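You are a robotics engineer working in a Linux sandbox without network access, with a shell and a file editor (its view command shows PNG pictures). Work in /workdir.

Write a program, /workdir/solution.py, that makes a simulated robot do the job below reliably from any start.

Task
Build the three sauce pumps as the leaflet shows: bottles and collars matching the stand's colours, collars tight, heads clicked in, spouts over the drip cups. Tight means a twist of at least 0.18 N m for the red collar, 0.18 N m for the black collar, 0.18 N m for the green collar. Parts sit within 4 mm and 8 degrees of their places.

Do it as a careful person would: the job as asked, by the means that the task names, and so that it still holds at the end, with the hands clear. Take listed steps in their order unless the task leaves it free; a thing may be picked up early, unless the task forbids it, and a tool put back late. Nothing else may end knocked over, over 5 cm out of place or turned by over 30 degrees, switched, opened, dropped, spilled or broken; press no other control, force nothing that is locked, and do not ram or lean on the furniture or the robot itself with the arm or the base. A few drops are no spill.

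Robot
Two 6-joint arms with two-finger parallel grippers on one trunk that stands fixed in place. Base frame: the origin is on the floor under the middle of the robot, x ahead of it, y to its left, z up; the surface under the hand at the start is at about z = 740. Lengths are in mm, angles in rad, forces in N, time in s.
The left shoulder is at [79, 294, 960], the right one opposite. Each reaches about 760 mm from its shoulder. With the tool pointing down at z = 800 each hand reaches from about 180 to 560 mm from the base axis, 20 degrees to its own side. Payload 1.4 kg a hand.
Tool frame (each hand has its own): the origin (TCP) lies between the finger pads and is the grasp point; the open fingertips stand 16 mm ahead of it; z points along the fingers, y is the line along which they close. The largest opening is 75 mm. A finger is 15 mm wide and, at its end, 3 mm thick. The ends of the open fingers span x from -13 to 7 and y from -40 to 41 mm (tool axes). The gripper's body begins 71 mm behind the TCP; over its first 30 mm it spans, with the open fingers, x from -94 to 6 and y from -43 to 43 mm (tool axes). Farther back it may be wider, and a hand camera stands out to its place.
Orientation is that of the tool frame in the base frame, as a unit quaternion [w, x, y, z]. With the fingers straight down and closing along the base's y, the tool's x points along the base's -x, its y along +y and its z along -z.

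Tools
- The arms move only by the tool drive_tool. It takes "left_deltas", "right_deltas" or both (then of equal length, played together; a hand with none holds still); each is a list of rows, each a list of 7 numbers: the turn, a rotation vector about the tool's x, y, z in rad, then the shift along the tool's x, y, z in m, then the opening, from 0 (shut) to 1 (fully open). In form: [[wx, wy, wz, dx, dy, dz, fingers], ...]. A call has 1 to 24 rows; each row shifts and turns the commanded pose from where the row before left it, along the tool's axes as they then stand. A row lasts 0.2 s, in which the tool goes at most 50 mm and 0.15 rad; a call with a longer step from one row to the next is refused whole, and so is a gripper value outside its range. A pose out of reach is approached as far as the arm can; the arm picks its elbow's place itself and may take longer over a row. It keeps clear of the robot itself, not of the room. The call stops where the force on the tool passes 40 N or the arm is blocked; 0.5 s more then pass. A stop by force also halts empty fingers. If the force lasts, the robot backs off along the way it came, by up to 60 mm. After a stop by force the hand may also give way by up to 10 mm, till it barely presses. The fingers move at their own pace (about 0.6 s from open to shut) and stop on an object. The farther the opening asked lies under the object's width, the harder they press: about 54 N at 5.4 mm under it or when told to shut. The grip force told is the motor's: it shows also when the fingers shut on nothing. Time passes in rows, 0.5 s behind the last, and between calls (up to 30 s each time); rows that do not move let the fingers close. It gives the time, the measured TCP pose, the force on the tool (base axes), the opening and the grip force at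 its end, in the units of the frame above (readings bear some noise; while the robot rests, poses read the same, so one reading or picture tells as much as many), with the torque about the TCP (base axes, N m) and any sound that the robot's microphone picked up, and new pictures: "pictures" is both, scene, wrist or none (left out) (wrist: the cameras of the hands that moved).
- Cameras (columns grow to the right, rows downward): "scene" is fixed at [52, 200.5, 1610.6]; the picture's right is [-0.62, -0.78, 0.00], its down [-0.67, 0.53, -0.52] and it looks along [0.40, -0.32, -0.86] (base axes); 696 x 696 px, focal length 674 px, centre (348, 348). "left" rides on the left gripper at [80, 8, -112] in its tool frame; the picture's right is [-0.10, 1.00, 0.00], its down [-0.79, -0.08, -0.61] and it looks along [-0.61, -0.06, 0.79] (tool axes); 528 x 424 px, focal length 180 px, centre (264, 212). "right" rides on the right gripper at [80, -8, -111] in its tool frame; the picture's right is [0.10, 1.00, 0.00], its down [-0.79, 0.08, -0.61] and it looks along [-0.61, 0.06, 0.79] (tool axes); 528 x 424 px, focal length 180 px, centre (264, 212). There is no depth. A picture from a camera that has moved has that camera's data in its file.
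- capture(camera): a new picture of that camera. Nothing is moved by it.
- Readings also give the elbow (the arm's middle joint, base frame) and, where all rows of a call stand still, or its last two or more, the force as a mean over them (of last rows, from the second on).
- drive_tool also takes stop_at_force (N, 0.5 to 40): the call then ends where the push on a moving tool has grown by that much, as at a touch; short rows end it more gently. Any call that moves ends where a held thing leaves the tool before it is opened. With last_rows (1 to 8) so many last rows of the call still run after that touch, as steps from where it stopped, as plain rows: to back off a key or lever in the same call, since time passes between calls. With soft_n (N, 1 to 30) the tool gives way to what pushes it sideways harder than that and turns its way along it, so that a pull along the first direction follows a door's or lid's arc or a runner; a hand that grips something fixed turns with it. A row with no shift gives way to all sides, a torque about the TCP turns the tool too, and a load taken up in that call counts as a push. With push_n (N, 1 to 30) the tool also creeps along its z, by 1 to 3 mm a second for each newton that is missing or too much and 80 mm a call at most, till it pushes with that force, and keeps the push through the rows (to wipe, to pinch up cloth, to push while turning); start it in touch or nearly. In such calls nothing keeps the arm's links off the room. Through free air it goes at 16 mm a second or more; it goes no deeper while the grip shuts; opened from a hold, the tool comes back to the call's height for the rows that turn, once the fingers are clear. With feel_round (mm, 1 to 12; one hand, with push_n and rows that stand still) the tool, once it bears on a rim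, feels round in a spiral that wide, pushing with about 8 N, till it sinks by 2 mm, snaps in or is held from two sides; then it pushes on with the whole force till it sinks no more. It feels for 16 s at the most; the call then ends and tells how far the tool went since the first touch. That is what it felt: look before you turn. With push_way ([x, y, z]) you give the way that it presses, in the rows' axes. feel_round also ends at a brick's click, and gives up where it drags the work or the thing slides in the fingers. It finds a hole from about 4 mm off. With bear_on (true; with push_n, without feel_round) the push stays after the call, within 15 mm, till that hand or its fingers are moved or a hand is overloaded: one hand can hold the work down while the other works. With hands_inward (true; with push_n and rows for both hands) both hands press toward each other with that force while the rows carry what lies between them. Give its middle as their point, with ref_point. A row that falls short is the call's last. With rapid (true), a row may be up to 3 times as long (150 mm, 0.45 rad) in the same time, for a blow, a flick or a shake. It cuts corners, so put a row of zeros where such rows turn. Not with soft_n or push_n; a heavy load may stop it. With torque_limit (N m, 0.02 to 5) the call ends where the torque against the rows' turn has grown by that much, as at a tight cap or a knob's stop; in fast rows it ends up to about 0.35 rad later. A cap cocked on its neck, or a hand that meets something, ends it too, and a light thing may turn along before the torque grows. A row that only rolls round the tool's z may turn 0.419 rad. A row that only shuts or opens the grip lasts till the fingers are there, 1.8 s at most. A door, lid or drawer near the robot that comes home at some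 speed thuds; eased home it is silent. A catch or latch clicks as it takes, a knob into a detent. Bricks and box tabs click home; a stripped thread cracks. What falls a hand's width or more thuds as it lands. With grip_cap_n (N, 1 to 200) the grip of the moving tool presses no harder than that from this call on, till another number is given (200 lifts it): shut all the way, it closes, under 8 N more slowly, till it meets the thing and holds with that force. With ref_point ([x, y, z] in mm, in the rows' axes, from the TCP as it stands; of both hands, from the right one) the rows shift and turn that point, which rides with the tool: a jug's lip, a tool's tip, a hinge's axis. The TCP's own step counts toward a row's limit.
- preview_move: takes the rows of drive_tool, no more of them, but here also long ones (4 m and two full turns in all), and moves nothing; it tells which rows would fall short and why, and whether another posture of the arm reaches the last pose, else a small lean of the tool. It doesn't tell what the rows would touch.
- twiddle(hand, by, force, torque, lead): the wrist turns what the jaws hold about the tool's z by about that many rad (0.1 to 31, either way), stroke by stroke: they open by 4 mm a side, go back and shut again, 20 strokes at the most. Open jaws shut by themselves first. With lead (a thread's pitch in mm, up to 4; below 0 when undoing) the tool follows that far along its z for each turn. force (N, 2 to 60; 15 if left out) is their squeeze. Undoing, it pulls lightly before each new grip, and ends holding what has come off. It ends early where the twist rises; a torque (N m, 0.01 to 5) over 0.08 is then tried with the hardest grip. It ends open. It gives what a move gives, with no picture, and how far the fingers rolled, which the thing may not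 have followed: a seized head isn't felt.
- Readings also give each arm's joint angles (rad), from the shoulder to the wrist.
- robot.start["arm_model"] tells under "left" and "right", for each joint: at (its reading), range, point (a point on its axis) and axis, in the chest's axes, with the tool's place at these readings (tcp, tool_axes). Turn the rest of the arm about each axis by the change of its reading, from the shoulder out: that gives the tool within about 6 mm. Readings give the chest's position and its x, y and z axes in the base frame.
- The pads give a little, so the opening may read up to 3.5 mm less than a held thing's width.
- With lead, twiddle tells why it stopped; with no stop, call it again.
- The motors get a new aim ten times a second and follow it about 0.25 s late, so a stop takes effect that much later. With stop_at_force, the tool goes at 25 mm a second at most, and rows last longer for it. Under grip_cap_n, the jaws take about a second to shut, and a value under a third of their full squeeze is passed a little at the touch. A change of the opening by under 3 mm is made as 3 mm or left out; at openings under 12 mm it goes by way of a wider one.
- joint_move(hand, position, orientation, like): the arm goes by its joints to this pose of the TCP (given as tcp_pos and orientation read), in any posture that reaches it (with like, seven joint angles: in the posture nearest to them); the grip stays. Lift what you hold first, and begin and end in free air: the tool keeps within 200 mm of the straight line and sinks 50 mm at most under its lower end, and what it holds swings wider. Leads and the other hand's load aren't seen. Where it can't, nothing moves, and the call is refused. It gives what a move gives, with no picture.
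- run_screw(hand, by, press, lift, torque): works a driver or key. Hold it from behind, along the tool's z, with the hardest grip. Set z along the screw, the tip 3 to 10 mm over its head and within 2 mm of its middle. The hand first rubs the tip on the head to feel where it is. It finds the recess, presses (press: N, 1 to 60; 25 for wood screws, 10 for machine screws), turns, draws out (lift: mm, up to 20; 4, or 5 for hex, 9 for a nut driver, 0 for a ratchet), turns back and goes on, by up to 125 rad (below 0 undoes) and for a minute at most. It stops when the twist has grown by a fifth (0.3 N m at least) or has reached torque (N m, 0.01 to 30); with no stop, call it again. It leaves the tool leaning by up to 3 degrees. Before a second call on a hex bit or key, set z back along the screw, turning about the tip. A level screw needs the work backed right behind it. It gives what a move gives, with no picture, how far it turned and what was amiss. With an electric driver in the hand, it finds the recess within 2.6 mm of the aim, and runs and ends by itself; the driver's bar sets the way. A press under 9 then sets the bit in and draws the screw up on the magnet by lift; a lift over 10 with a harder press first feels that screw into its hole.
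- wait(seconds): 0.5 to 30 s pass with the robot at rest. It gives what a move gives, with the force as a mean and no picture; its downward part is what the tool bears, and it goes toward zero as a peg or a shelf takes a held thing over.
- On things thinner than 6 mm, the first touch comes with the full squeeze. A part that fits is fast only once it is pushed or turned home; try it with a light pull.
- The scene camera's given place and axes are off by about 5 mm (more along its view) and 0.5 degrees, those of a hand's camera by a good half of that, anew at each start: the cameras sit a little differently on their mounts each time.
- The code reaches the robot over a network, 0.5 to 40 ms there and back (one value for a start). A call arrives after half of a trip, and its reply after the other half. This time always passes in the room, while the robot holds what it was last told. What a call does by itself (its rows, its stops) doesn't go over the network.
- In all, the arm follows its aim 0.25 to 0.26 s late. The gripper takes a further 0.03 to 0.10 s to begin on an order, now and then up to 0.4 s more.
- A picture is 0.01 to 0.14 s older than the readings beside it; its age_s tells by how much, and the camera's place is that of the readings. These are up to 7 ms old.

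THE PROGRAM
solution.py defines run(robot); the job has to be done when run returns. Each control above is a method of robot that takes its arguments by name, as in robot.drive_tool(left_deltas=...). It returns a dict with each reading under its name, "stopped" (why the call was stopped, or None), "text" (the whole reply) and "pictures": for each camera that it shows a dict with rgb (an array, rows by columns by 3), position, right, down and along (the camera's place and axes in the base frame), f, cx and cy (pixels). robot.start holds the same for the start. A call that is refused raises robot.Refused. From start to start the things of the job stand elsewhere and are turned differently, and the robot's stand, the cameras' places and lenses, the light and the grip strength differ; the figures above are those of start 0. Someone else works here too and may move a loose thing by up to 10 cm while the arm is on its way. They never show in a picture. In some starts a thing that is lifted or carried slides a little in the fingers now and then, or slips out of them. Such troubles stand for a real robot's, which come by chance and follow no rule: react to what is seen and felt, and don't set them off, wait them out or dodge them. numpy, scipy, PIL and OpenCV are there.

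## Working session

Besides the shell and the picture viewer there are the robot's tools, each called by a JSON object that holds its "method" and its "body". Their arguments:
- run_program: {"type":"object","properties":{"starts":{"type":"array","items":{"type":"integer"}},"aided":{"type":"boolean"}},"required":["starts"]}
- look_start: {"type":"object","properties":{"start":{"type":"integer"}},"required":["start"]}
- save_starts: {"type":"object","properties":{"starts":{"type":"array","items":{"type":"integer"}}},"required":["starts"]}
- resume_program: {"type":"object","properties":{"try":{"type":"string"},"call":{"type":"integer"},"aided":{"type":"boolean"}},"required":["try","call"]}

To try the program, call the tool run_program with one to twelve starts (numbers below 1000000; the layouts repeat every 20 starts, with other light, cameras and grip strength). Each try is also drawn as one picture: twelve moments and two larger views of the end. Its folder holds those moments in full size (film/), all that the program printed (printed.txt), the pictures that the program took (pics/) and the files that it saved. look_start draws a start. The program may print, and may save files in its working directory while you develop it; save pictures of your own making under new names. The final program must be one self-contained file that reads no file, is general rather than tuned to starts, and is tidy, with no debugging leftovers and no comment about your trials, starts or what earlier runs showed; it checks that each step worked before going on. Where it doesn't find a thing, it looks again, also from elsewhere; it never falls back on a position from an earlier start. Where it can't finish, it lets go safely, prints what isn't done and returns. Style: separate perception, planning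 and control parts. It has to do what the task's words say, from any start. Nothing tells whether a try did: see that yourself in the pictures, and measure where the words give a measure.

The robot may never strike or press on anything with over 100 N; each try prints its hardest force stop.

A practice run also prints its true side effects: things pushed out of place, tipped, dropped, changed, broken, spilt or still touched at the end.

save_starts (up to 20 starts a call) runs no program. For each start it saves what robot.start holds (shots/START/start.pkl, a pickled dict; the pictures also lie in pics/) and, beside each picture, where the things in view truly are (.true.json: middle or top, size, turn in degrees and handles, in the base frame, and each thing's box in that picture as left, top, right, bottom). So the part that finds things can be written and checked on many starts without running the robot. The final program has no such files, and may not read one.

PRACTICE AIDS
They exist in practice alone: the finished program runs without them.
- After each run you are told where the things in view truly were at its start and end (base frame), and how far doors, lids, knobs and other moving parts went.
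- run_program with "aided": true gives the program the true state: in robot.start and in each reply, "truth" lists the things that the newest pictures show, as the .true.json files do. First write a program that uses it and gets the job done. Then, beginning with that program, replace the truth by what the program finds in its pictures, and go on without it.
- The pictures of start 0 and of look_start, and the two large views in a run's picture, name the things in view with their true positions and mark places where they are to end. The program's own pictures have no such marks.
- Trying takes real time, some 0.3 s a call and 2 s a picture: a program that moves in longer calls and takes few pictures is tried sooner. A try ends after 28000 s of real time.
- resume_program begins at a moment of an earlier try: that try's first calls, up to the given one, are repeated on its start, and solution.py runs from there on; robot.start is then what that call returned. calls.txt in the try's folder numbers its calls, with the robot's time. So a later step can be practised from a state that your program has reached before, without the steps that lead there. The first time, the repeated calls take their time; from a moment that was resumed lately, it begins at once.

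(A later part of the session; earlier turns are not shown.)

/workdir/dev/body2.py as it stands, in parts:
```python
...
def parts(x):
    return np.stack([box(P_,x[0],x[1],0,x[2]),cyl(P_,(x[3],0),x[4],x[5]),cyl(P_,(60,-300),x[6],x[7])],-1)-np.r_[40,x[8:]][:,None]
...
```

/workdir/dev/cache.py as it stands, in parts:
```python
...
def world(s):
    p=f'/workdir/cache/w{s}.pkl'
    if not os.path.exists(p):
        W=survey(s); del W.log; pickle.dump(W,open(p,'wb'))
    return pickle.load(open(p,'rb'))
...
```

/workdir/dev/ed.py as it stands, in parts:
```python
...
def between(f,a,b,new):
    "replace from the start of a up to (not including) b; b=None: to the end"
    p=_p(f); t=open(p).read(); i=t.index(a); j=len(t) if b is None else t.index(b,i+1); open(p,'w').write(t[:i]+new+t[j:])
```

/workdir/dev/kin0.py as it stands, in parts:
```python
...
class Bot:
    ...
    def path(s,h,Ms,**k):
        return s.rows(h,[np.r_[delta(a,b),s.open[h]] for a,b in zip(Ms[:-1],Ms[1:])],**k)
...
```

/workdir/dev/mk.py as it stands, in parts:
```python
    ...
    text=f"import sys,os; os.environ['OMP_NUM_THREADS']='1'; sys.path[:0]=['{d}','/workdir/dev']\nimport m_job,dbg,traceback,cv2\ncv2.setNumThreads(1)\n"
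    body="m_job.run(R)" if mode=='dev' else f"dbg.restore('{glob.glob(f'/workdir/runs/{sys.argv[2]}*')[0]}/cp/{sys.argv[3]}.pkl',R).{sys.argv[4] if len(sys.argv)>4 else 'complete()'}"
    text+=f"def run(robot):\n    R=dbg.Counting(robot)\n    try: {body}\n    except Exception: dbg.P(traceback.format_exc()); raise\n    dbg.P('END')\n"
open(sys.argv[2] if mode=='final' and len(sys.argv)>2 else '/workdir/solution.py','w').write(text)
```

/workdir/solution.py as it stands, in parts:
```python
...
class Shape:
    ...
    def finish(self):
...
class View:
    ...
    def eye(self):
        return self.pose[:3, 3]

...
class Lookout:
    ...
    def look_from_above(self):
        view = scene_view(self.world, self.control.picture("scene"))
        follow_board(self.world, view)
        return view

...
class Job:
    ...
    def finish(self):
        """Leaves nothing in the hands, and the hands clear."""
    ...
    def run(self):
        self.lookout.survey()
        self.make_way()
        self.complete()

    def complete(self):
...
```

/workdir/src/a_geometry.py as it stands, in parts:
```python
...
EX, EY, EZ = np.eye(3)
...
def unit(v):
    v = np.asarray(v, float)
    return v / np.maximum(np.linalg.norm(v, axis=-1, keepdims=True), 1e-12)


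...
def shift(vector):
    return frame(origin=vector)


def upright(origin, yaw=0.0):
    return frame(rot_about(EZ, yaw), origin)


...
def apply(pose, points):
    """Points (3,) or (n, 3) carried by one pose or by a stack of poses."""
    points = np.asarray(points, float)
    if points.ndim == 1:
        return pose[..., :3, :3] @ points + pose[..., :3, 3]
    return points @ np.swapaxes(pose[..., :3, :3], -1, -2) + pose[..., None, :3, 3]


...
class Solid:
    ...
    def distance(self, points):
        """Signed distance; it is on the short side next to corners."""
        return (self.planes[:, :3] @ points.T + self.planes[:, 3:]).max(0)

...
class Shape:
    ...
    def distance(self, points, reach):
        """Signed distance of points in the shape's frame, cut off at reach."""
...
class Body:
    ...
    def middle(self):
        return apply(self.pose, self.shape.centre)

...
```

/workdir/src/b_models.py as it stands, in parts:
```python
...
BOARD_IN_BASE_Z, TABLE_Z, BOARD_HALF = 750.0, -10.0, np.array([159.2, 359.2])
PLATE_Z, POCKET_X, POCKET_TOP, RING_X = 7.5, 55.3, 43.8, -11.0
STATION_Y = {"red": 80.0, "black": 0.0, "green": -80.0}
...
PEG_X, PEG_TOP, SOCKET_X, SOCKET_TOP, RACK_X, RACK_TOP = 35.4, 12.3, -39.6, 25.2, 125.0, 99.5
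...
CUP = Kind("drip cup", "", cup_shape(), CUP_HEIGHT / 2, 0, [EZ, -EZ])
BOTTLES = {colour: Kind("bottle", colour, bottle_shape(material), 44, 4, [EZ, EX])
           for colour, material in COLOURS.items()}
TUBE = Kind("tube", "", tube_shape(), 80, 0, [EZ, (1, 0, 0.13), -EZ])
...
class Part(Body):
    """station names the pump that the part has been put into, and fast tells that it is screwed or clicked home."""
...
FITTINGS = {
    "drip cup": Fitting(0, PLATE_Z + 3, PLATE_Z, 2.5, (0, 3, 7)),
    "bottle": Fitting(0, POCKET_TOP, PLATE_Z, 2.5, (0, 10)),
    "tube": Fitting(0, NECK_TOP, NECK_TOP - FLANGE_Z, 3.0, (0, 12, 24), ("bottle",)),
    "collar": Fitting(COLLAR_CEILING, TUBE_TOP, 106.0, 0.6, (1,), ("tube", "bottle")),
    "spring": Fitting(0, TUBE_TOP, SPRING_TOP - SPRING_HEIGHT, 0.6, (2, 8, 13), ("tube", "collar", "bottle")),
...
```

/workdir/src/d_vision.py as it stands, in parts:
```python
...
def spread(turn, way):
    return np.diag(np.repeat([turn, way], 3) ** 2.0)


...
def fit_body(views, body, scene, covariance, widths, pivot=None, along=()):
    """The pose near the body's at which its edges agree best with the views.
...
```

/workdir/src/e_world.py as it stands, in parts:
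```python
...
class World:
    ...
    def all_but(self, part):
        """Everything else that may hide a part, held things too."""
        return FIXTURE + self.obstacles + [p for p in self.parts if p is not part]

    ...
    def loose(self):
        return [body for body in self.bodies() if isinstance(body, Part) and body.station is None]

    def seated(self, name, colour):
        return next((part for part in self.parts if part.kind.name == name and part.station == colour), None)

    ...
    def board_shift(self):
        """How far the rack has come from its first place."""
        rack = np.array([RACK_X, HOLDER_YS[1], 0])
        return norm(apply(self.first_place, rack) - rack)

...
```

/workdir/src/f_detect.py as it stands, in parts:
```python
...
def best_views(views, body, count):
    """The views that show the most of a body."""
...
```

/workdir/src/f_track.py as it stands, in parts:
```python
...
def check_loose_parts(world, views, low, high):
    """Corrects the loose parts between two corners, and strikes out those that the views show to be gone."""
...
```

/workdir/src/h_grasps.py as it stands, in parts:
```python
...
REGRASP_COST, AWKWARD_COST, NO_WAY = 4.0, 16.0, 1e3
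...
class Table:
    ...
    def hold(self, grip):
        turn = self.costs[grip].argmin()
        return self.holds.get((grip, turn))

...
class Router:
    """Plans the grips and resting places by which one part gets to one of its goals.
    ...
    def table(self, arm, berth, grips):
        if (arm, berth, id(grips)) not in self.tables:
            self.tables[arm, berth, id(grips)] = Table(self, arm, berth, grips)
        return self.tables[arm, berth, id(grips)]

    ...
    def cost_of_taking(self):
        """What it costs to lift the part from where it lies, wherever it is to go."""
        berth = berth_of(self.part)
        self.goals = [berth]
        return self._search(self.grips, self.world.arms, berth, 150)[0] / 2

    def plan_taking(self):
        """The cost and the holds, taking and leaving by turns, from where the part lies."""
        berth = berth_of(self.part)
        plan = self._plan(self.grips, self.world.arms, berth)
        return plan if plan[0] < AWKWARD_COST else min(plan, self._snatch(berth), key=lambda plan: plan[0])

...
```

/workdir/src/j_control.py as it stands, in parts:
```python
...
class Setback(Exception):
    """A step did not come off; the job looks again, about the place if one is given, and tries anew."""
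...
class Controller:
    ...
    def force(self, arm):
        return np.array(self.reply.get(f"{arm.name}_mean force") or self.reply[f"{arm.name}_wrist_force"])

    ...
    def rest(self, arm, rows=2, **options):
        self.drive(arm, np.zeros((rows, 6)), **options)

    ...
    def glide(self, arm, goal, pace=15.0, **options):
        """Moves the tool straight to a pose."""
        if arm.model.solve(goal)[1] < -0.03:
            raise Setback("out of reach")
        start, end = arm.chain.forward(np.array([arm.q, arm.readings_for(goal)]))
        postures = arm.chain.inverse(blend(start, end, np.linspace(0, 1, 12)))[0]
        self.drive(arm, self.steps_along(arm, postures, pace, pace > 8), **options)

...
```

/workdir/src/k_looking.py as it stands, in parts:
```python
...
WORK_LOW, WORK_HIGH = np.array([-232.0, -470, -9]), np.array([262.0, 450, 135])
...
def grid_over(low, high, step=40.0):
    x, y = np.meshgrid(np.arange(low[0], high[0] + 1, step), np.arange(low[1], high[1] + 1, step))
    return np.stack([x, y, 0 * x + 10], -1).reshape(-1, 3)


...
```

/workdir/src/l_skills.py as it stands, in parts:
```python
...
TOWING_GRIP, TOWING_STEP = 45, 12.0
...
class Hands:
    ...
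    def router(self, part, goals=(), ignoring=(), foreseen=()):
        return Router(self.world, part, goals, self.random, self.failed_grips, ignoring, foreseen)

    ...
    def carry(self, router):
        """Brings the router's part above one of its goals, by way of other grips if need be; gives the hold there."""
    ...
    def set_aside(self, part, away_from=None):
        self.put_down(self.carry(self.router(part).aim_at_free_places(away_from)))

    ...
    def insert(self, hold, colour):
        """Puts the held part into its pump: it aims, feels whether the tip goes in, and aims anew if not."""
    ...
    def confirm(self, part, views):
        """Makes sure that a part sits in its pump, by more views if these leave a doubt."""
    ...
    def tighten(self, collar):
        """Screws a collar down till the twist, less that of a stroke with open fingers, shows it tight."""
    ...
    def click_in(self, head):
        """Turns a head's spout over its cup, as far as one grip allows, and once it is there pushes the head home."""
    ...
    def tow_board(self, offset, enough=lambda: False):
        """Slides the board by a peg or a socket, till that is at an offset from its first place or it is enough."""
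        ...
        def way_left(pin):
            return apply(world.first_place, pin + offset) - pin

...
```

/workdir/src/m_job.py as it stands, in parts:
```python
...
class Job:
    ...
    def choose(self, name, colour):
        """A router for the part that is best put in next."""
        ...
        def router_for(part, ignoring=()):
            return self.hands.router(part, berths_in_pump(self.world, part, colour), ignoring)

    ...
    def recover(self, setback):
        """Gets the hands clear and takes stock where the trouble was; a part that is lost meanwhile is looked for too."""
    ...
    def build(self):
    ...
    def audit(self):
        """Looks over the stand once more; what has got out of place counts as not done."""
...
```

```bash
cd /workdir && sed -n 38,54p src/f_track.py; sed -n 155,186p src/f_track.py; dev/e <<'E'
sub('f_detect','''        if merit > 0.95 + 0.15 * doubts and fit.support > 0.3:''','''        known = any((other.distance(apply(part.pose, kind.core), 1) < 0).mean() > 0.35
                    for other in world.parts + found if other.kind.name == kind.name)
        if merit > 0.95 + 0.15 * doubts and fit.support > 0.3 and not known:''')
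sub('k_looking','''        if place is None:
            low, high, points = WORK_LOW, WORK_HIGH, grid_over(WORK_LOW + 40, WORK_HIGH - 30)
        else:
            low, high = np.maximum(place - (160, 160, 400), WORK_LOW), np.minimum(place + (160, 160, 400), WORK_HIGH)
            points = grid_over(low + 45, high - 45, 30)
''','''        low, high = WORK_LOW, WORK_HIGH + self.world.board_shift() * EX
        if place is not None:
            low, high = np.maximum(place - (160, 160, 400), low), np.minimum(place + (160, 160, 400), high)
        points = grid_over(low + 40, high - 30, 40 if place is None else 30)
''')
sub('k_looking','''        check_loose_parts(self.world, views, low, high)
''','''        check_loose_parts(self.world, views, low, high)
        check_pumps(self.world, views)
''')
sub('f_track','''def recognise_seated(world):''','''def check_pumps(world, views):
    """Strikes out each pump whose bottle the views show to be gone from its pocket."""
    for colour in STATION_Y:
        bottle = world.seated("bottle", colour)
        if bottle:
            fit = fit_body(best_views(views, bottle, 4), bottle, world.all_but(bottle), spread(0.02, 1.5), (3, 1.5, 1, 0.7))
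            P('  pump', colour, fit.count, fit.support)  #dbg
            if fit.count > 100 and fit.support < 0.2:
                world.parts = [part for part in world.parts if part.station != colour or part.kind is CUP]


def recognise_seated(world):''')
between('m_job','        if cost < NO_WAY:\n            return router','    def recover(self','''        if cost < AWKWARD_COST + 12 - 4 * self.setbacks[name, colour]:
            return router
        for part in parts:
            for other in self.world.loose():
                if other is not part and other.distance(apply(part.pose, part.skin), 70).min() < 70:
                    if router_for(part, [other]).plan_taking()[0] < min(cost - 4, AWKWARD_COST + 4):
                        self.hands.set_aside(other, part.middle)
                        return router_for(part)
        for part in filter(lies_behind_rack, parts):
            if self.world.board_shift() < FARTHEST_TOW - 20:
                self.draw_board_near(part)
                return router_for(part)
        if cost < NO_WAY:
            return router
        raise Setback(f"no {name} can be taken", parts[0].middle if parts else None)

    def draw_board_near(self, part):
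        """Slides the board toward the robot, till its rack no longer keeps the hand from a part on the table."""
        for other in self.world.loose():
            if other.middle[1] < 250 and apply(other.pose, other.kind.corners)[:, 0].min() < -BOARD_HALF[0]:
                self.hands.set_aside(other)
        self.hands.tow_board(-FARTHEST_TOW * EX, lambda: self.hands.router(part).cost_of_taking() < 4.5)

    def put_board_back(self):
        if self.world.board_shift() > 6 and self.setbacks["board"] < 4 and not any(arm.held for arm in self.world.arms):
            self.setbacks["board"] += 1
            self.attempt(self.hands.tow_board, np.zeros(3))

    def make_way(self):
        """Picks up early, and sets aside, each part that the pumps would put out of reach once they stand."""
        foreseen = [Part(kind, upright((POCKET_X, y, FITTINGS[kind.name].seat)))
                    for y in STATION_Y.values() for kind in (BOTTLES["red"], TUBE)]
        for part in sorted(self.world.loose(), key=lambda part: part.middle[0]):
            if part.kind.name not in ("drip cup", "bottle") and abs(part.middle[1]) < 195 and part.middle[0] > 0:
                if part in self.world.parts and self.hands.router(part, foreseen=foreseen).cost_of_taking() > 5:
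                    P('EARLY', part.kind, part.middle)  #dbg
                    self.attempt(self.hands.set_aside, part)

    def do(self, name, colour):
        part = self.world.seated(name, colour)
        P('TASK', name, colour, 'fasten' if part else 'place')  #dbg
        if part is None:
            self.hands.insert(self.hands.carry(self.choose(name, colour)), colour)
        elif name == "collar":
            self.hands.tighten(part)
        else:
            self.hands.click_in(part)

    def attempt(self, action, *arguments):
        """Tells whether an action came off, and recovers if not."""
        try:
            action(*arguments)
        except Setback as setback:
            self.recover(setback)
            return False
        return True

''')
sub('m_job','''            try:
                self.do(*task)
            except Setback as setback:
                self.setbacks[task] += 1
                self.recover(setback)
''','''            if not self.attempt(self.do, *task):
                self.setbacks[task] += 1
            elif not any(map(lies_behind_rack, self.world.loose())):
                self.put_board_back()
''')
sub('m_job','''                try:
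                    self.hands.confirm(part, best_views(views, part, 2) + [above])
                except Setback as setback:
                    self.recover(setback)
''','''                if part in self.world.parts:
                    self.attempt(self.hands.confirm, part, best_views(views, part, 2) + [above])
''')
sub('m_job','''            self.build()
            self.audit()''','''            self.build()
            self.put_board_back()
            self.audit()''')
sub('m_job','''MOST_SETBACKS = 7
''','''MOST_SETBACKS, FARTHEST_TOW = 7, 110.0


def lies_behind_rack(part):
    return part.middle[0] > RACK_X + 10 and part.middle[1] < -80
''')
E
python dev/mk.py dev && python -c "
import sys; sys.path[:0]=['src']; import m_job"; grep -n "^P\b\|def P\|import" src/[b-m]*.py | grep -v "import \*" | head -3; grep -n dbg src/a_geometry.py src/c_kinematics.py src/d_vision.py | head -3
```

```text
def refit_seated(world, part, views, way, along=()):
    """Corrects the place of a part that stands plumb, and of those that go along with it.

    way is the doubt about it: one number, or one along the first view's line of sight and one across it.
    """
    centre = on_axis(part.shape.centre[2])
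    sight, deep = axes_from(EZ, apply(part.pose, centre) - views[0].eye), np.broadcast_to(way, 2)
    covariance = block_diag(np.diag(np.square([0.001, 0.001, 0.03])), sight * np.square([deep[1], deep[0], 0.4]) @ sight.T)
    fit = fit_body(views, part, [body for body in world.all_but(part) if body not in along], covariance, FINE, centre, along)
    P('  seated' if not along else '  track', part.kind, apply(fit.pose, centre) - apply(part.pose, centre), fit.count, fit.support)  #dbg
    if fit.usable:
        moved = upright(apply(fit.pose, centre) * (1, 1, 0) + part.pose[2, 3] * EZ, heading(fit.pose[:3, 0]))
        motion = moved @ inverse(part.pose)
        for body in (part, *along):
            body.pose = motion @ body.pose
    return fit

def sits_right(world, part, views):
    """Whether the views bear out that a part sits in its pump; its pose and those of the parts under it follow them."""
    stack, part.pose = world.stack(part.kind.name, part.station), seat_of(world, part, part.station)
    if part.kind is HEAD:
        refit_seated(world, stack[0], views, 1.5, stack[1:])
        part.pose = seat_of(world, part, part.station)
        fit = refit_head(world, part, views)
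        snap(views[0], [Body(part.shape, fit.pose)], world.all_but(part), 'sits', part.middle)  #dbg
        return fit.support > 0.42 and gap_between(fit.pose, part.pose)[0] < 3.5
    if stack:
        refit_seated(world, part, views, 1.5, stack)
    seat = seat_of(world, part, part.station)
    seated = refit_seated(world, part, views, 0.5 if stack else 2.0)
    free = fit_body(views, part, world.all_but(part), spread(10 * DEG, 5), COARSE)
    P('  sits?', part.kind, part.pose[:3, 3] - seat[:3, 3], np.degrees(heading(part.pose[:3, 0])), seated.count, seated.support, 'free', free.support, pose_step(part.pose, free.pose) * D6, tell_truth(part))  #dbg
    snap(views[0], [part], world.bodies(), 'sits', part.middle)  #dbg
    if free.good and free.support > seated.support + 0.15 and farthest_shift(part, free.pose) > 2.5:
        part.pose = free.pose
        return False
    return seated.support > 0.2 and norm(part.pose[:2, 3] - seat[:2, 3]) < 3.7


def recognise_seated(world):
    """Gives a station to each part that was taken for loose but sits in an empty place of a pump."""
    for name, colour in itertools.product(FITTINGS, STATION_Y):
        for part in world.loose():
            if part.kind.name == name and part.kind.colour in ("", colour) and all(world.stack(name, colour)):
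                if part.kind is SPRING and part.pose[2, 2] < 0:
                    part.pose = flipped(SPRING, part.pose)
                leeway = 12 if part.kind is HEAD else 3.5
                if not world.seated(name, colour) and farthest_shift(part, seat_of(world, part, colour)) < leeway:
                    part.station = colour
src/e_world.py:2:from dbg import P, D6, snap, tell_truth, describe, checkpoint  #dbgTraceback (most recent call last):
  File "<string>", line 2, in <module>
    import sys; sys.path[:0]=['src']; import m_job
                                      ^^^^^^^^^^^^
  File "/workdir/src/m_job.py", line 1, in <module>
    from l_skills import *
  File "/workdir/src/l_skills.py", line 1, in <module>
    from k_looking import *
  File "/workdir/src/k_looking.py", line 1, in <module>
    from j_control import *
  File "/workdir/src/j_control.py", line 1, in <module>
    from i_plans import *
  File "/workdir/src/i_plans.py", line 1, in <module>
    from h_grasps import *
  File "/workdir/src/h_grasps.py", line 1, in <module>
    from g_paths import *
  File "/workdir/src/g_paths.py", line 1, in <module>
    from f_track import *
  File "/workdir/src/f_track.py", line 1, in <module>
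    from f_detect import *
  File "/workdir/src/f_detect.py", line 1, in <module>
    from e_world import *
  File "/workdir/src/e_world.py", line 2, in <module>
    from dbg import P, D6, snap, tell_truth, describe, checkpoint  #dbg
    ^^^^^^^^^^^^^^^^^^^^^^^^^^^^^^^^^^^^^^^^^^^^^^^^^^^^^^^^^^^^^
ModuleNotFoundError: No module named 'dbg'
```

```bash
cd /workdir && python dev/mk.py resume 036_start1 675 "complete()" && python - <<'E'
t=open('/workdir/solution.py').read()
i=t.index('    try: ')+9; j=t.index('.complete()')
t=t[:i]+"J="+t[i:j]+"; J.world.first_place=m_job.np.eye(4); J.hands.tow_board(-90*m_job.EX); J.lookout.look_from_above(); J.put_board_back(); J.finish()"+t[j+11:]
open('/workdir/solution.py','w').write(t)
E
tail -4 solution.py | cut -c1-300
```

```text
    R=dbg.Counting(robot)
    try: J=dbg.restore('/workdir/runs/036_start12/cp/675.pkl',R); J.world.first_place=m_job.np.eye(4); J.hands.tow_board(-90*m_job.EX); J.lookout.look_from_above(); J.put_board_back(); J.finish()
    except Exception: dbg.P(traceback.format_exc()); raise
    dbg.P('END')
```

{"method": "resume_program", "body": {"try": "036_start1", "call": 675, "aided": true}}

```text
start 1: the program crashed; ended at 854 s after 0 calls; force stops 0; side effects: none; picture: runs/038_start1/film.png
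truly, at the start (base frame, mm): red bottle middle [535.0, 75.0, 802.0], turned 86.0 degrees; pump tube middle [370.0, -384.0, 762.0], turned -108.0 degrees; spring middle [342.0, -336.0, 768.0], turned 150.0 degrees; drip cup middle [324.0, 85.0, 758.0], turned 168.0 degrees; black bottle middle [600.0, -8.0, 802.0], turned -99.0 degrees; pump tube middle [573.0, -496.0, 762.0], turned -45.0 degrees; spring middle [343.0, -435.0, 768.0], turned 5.0 degrees; drip cup middle [491.0, -67.0, 760.0], turned -12.0 degrees; green bottle middle [624.0, 89.0, 802.0], turned 156.0 degrees; pump tube middle [642.0, -593.0, 762.0], turned -14.0 degrees; spring middle [521.0, -594.0, 768.0], turned -123.0 degrees; drip cup middle [321.0, -38.0, 757.0], turned -165.0 degrees; red collar middle [339.0, -211.0, 758.0], turned 50.0 degrees; pump head middle [421.0, -440.0, 773.0], turned -90.0 degrees; black collar middle [471.0, 8.0, 758.0], turned 105.0 degrees; pump head middle [421.0, -495.0, 773.0], turned -90.0 degrees
truly, at the end (base frame, mm): red bottle middle [545.0, -160.0, 810.0], turned -1.0 degrees; pump tube middle [546.0, -160.0, 828.0], turned 56.0 degrees; spring middle [342.0, -336.0, 768.0], turned 150.0 degrees; drip cup middle [479.0, -320.0, 768.0], turned -79.0 degrees; black bottle middle [546.0, -240.0, 810.0], turned -91.0 degrees; pump tube middle [546.0, -240.0, 828.0], turned 142.0 degrees; spring middle [343.0, -435.0, 768.0], turned 5.0 degrees; drip cup middle [480.0, -160.0, 768.0], turned -126.0 degrees; green bottle middle [545.0, -319.0, 810.0], turned 89.0 degrees; pump tube middle [545.0, -320.0, 828.0], turned 7.0 degrees; spring middle [521.0, -594.0, 768.0], turned -123.0 degrees; drip cup middle [479.0, -240.0, 768.0], turned -43.0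 degrees; red collar middle [545.0, -160.0, 858.0], turned 62.0 degrees; pump head middle [421.0, -440.0, 773.0], turned -90.0 degrees; black collar middle [546.0, -240.0, 858.0], turned -109.0 degrees; pump head middle [421.0, -495.0, 773.0], turned -90.0 degrees
Traceback (most recent call last):
  File "solution.py", line 6, in run
    try: J=dbg.restore('/workdir/runs/036_start12/cp/675.pkl',R); J.world.first_place=m_job.np.eye(4); J.hands.tow_board(-90*m_job.EX); J.lookout.look_from_above(); J.put_board_back(); J.finish()
           ~~~~~~~~~~~^^^^^^^^^^^^^^^^^^^^^^^^^^^^^^^^^^^^^^^^^^
  File "/workdir/dev/dbg.py", line 66, in restore
    job,STATE['calls']=U(gzip.open(path,'rb')).load(); return job
                         ~~~~~~~~~^^^^^^^^^^^
FileNotFoundError: [Errno 2] No such file or directory: '/workdir/runs/036_start12/cp/675.pkl'
```

```bash
cd /workdir && sed -i "s#{glob.glob(f'/workdir/runs/{sys.argv\[2\]}\*')\[0\]}#/workdir/runs/{sys.argv[2]}#" dev/mk.py && grep -n "restore" dev/mk.py | cut -c1-200; sed -i 's#036_start12#036_start1#' solution.py
```

```text
16:    body="m_job.run(R)" if mode=='dev' else f"dbg.restore('/workdir/runs/{sys.argv[2]}/cp/{sys.argv[3]}.pkl',R).{sys.argv[4] if len(sys.argv)>4 else 'complete()'}"
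```

{"method": "resume_program", "body": {"try": "036_start1", "call": 675, "aided": true}}

```text
start 1: the program ran to its end; ended at 930 s after 91 calls; force stops 0; side effects: none; picture: runs/039_start1/film.png
truly, at the start (base frame, mm): red bottle middle [535.0, 75.0, 802.0], turned 86.0 degrees; pump tube middle [370.0, -384.0, 762.0], turned -108.0 degrees; spring middle [342.0, -336.0, 768.0], turned 150.0 degrees; drip cup middle [324.0, 85.0, 758.0], turned 168.0 degrees; black bottle middle [600.0, -8.0, 802.0], turned -99.0 degrees; pump tube middle [573.0, -496.0, 762.0], turned -45.0 degrees; spring middle [343.0, -435.0, 768.0], turned 5.0 degrees; drip cup middle [491.0, -67.0, 760.0], turned -12.0 degrees; green bottle middle [624.0, 89.0, 802.0], turned 156.0 degrees; pump tube middle [642.0, -593.0, 762.0], turned -14.0 degrees; spring middle [521.0, -594.0, 768.0], turned -123.0 degrees; drip cup middle [321.0, -38.0, 757.0], turned -165.0 degrees; red collar middle [339.0, -211.0, 758.0], turned 50.0 degrees; pump head middle [421.0, -440.0, 773.0], turned -90.0 degrees; black collar middle [471.0, 8.0, 758.0], turned 105.0 degrees; pump head middle [421.0, -495.0, 773.0], turned -90.0 degrees
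truly, at the end (base frame, mm): red bottle middle [550.0, -157.0, 810.0], turned -1.0 degrees; pump tube middle [550.0, -156.0, 828.0], turned 57.0 degrees; spring middle [347.0, -331.0, 768.0], turned 149.0 degrees; drip cup middle [484.0, -316.0, 768.0], turned -79.0 degrees; black bottle middle [550.0, -237.0, 810.0], turned -91.0 degrees; pump tube middle [550.0, -237.0, 828.0], turned 142.0 degrees; spring middle [348.0, -430.0, 768.0], turned 4.0 degrees; drip cup middle [484.0, -156.0, 768.0], turned -126.0 degrees; green bottle middle [550.0, -316.0, 810.0], turned 89.0 degrees; pump tube middle [549.0, -317.0, 828.0], turned 7.0 degrees; spring middle [526.0, -590.0, 768.0], turned -123.0 degrees; drip cup middle [484.0, -236.0, 768.0], turned -43.0 degrees; red collar middle [550.0, -157.0, 858.0], turned 62.0 degrees; pump head middle [426.0, -436.0, 773.0], turned -90.0 degrees; black collar middle [550.0, -237.0, 858.0], turned -109.0 degrees; pump head middle [426.0, -489.0, 773.0], turned -94.0 degrees
```

```bash
cd /workdir && grep -v "  look" runs/039_start1/out.txt | cut -c1-170; grep -i "soft_n" runs/039_start1/replies.txt | cut -c1-400
```

```text
[ 684   867s cpu   1]   shut 18.6 18.4 42.8
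[ 684   867s cpu   1]   tow [-90.   0.   0.] [0. 0. 0. 0. 0. 0.] [ 6.  -4.4  2.2] 18.6
[ 686   869s cpu   1]   tow [-90.   0.   0.] [0. 0. 0. 0. 0. 0.] [ 9.5 -2.6  4.1] 18.9
[ 688   870s cpu   1]   tow [-90.   0.   0.] [0. 0. 0. 0. 0. 0.] [13.3 -0.2  0. ] 19.5
[ 690   872s cpu   2] BOARD MOVED [ 0.  -0.  -0.9 -5.6 -2.2  0. ] 0.18 0.67
[ 690   872s cpu   2]   tow [-79.6   0.2   0. ] [-0.   0.   0.9  5.6  2.2 -0. ] [ 9.6 -1.5 -0.1] 19.8
[ 692   873s cpu   2] BOARD MOVED [ 0.  -0.  -0.8 -5.3 -0.3  0. ] 0.23 0.66
[ 692   873s cpu   2]   tow [-70.1  -0.9   0. ] [-0.   0.   1.7 10.8  2.7 -0. ] [13.9 -2.  -0.4] 19.8
[ 694   874s cpu   2] BOARD MOVED [ 0.  -0.  -1.1 -8.1 -0.5  0. ] 0.19 0.67
[ 694   874s cpu   2]   tow [-55.8  -2.4   0. ] [-0.   0.   2.8 18.8  3.6 -0. ] [13.3 -1.7 -0.1] 19.5
[ 696   876s cpu   2] BOARD MOVED [ 0.  -0.  -1.4 -9.6 -1.8  0. ] 0.14 0.68
[ 696   876s cpu   2]   tow [-38.5  -2.6   0. ] [-0.   0.   4.2 28.3  6.1 -0. ] [10.1 -0.3 -0.5] 19.5
[ 698   877s cpu   2] BOARD MOVED [ 0.  -0.  -1.  -7.  -2.5  0. ] 0.16 0.68
[ 698   877s cpu   2]   tow [-25.9  -1.4   0. ] [-0.   0.   5.3 35.1  9.2 -0. ] [ 9.5 -0.9  0. ] 19.2
[ 700   879s cpu   2] BOARD MOVED [ 0.  -0.  -1.2 -7.9 -1.7  0. ] 0.17 0.67
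[ 700   879s cpu   2]   tow [-11.8  -0.8   0. ] [-0.   0.   6.4 42.8 11.8 -0. ] [11.4 -1.4 -2.7] 19.2
[ 702   880s cpu   3] BOARD MOVED [ 0.  -0.  -0.8 -5.6 -2.2  0. ] 0.17 0.68
[ 702   880s cpu   3]   tow [-1.6  0.8  0. ] [-0.   0.   7.3 48.1 14.7 -0. ] [11.4 -1.7 -3. ] 19.2
[ 704   881s cpu   3] BOARD MOVED [ 0.  -0.  -0.2 -1.4 -0.3  0. ] 0.49 0.7
[ 704   881s cpu   3]   tow [1.1 0.9 0. ] [-0.   0.   7.5 49.5 15.2 -0. ] [10.1 -1.3 -3.8] 19.2
[ 705   884s cpu   3]   eased [ 4.1  3.2 -3.4]
[ 710   887s cpu   3]   towed [-0.   0.   7.5 49.5 15.2 -0. ]
[ 719   895s cpu   4]   shut 17.9 18.4 45.4
[ 719   895s cpu   4]   tow [90.4 12.7  0. ] [-0.   0.   7.5 49.5 15.2 -0. ] [-0.6 -0.5  1. ] 17.9
[ 721   896s cpu   4]   tow [90.4 12.7  0. ] [-0.   0.   7.5 49.5 15.2 -0. ] [-12.2   3.3   0.2] 18.2
[ 723   898s cpu   4]   tow [90.4 12.7  0. ] [-0.   0.   7.5 49.5 15.2 -0. ] [-14.    1.3  -1.2] 18.9
[ 725   899s cpu   4] BOARD MOVED [ 0.  -0.   1.   6.9  0.6  0. ] 0.19 0.65
[ 725   899s cpu   4]   tow [78.4 11.4  0. ] [-0.   0.   6.5 42.9 13.9 -0. ] [-13.8   0.9  -1.2] 18.9
[ 727   901s cpu   4] BOARD MOVED [ 0.  -0.   1.   7.2  1.4  0. ] 0.18 0.66
[ 727   901s cpu   4]   tow [66.1  9.6  0. ] [-0.   0.   5.6 35.9 11.9 -0. ] [-13.4   2.1  -1.7] 18.9
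[ 729   902s cpu   5] BOARD MOVED [ 0.  -0.   0.9  6.5  0.6  0. ] 0.2 0.68
[ 729   902s cpu   5]   tow [55.   8.6  0. ] [-0.   0.   4.7 29.6 10.8 -0. ] [-7.8 -3.4 -3.5] 18.9
[ 731   904s cpu   5] BOARD MOVED [ 0.  -0.   0.9  6.1 -0.6  0. ] 0.2 0.68
[ 731   904s cpu   5]   tow [44.3  9.2  0. ] [-0.   0.   3.8 23.7 11.1 -0. ] [-13.2  -0.4  -3.5] 19.2
[ 733   905s cpu   5] BOARD MOVED [ 0.  -0.   1.4 10.   2.1  0. ] 0.15 0.62
[ 733   905s cpu   5]   tow [27.2  7.2  0. ] [-0.   0.   2.5 13.9  8.7 -0. ] [-11.7   0.3  -5.3] 18.9
[ 735   907s cpu   5] BOARD MOVED [ 0.  -0.   0.8  5.7  0.8  0. ] 0.21 0.67
[ 735   907s cpu   5]   tow [17.2  6.7  0. ] [-0.   0.   1.6  8.3  7.7 -0. ] [-14.4   0.1  -4.3] 19.2
[ 737   908s cpu   5] BOARD MOVED [ 0.  -0.   1.1  7.7  1.6  0. ] 0.16 0.64
[ 737   908s cpu   5]   tow [3.8 5.8 0. ] [-0.   0.   0.6  0.7  6.1 -0. ] [-16.4   0.4  -6.2] 19.2
[ 739   909s cpu   5] BOARD MOVED [ 0.  -0.   0.5  3.6  1.6  0. ] 0.22 0.64
[ 739   909s cpu   5]   tow [-2.4  4.5  0. ] [-0.   0.   0.1 -2.9  4.5 -0. ] [  5.4 -12.5  -6.9] 19.2
[ 741   911s cpu   6]   tow [-2.4  4.5  0. ] [-0.   0.   0.1 -2.9  4.5 -0. ] [  4.  -15.7  -6.6] 18.9
[ 743   912s cpu   6]   tow [-2.4  4.5  0. ] [-0.   0.   0.1 -2.9  4.5 -0. ] [  0.2 -13.3  -3.9] 18.9
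[ 745   913s cpu   6]   tow [-2.4  4.5  0. ] [-0.   0.   0.1 -2.9  4.5 -0. ] [ -0.9 -14.4  -5.7] 18.9
[ 747   914s cpu   6]   tow [-2.4  4.5  0. ] [-0.   0.   0.1 -2.9  4.5 -0. ] [ -0.4 -14.9  -5.8] 18.6
[ 749   915s cpu   6]   tow [-2.4  4.5  0. ] [-0.   0.   0.1 -2.9  4.5 -0. ] [ -0.9 -15.3  -5.1] 18.6
[ 751   916s cpu   6]   tow [-2.4  4.5  0. ] [-0.   0.   0.1 -2.9  4.5 -0. ] [  1.5 -17.5  -4.6] 18.6
[ 753   917s cpu   7]   tow [-2.4  4.5  0. ] [-0.   0.   0.1 -2.9  4.5 -0. ] [ -0.9 -17.7  -4.3] 18.6
[ 755   918s cpu   7] BOARD MOVED [ 0.  -0.  -0.   2.3  8.3  0. ] 0.2 0.64
[ 755   918s cpu   7]   tow [-4.7 -3.8  0. ] [-0.   0.   0.1 -5.2 -3.7 -0. ] [  2.4 -14.7  -6.1] 18.6
[ 757   920s cpu   7]   tow [-4.7 -3.8  0. ] [-0.   0.   0.1 -5.2 -3.7 -0. ] [-5.1 -4.3 -7.6] 18.2
[ 760   923s cpu   7]   eased [-3.  -4.2 -6.6]
[ 765   926s cpu   7]   towed [-0.   0.   0.1 -5.2 -3.7 -0. ]
[ 766   930s cpu   7] END
705 drive_tool {'soft_n': 2} | right joints allow a turn about the tool's z of: [1.222, -2.967]
760 drive_tool {'soft_n': 2} | right joints allow a turn about the tool's z of: [1.047, -2.967]
```

```bash
cd /workdir && dev/e <<'E'
between('l_skills','        for _ in range(20):\n            way = way_left','        control.rest(arm, 10, soft_n=2)','''        course = unit(way_left(hold.site)) @ world.first_place[:3, :3]
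        for _ in range(24):
            way, ahead = way_left(hold.site), world.first_place[:3, :3] @ course
            P('  tow', way, control.force(arm))  #dbg
            if way @ ahead < 2 or enough():
                break
            control.glide(arm, shift(0.5 * way - max(0.5 * way @ ahead - TOWING_STEP, 0) * ahead) @ arm.tool, 4)
            self.lookout.look_from_above()
''')
E
python dev/mk.py dev
```

```text
(no output)
```

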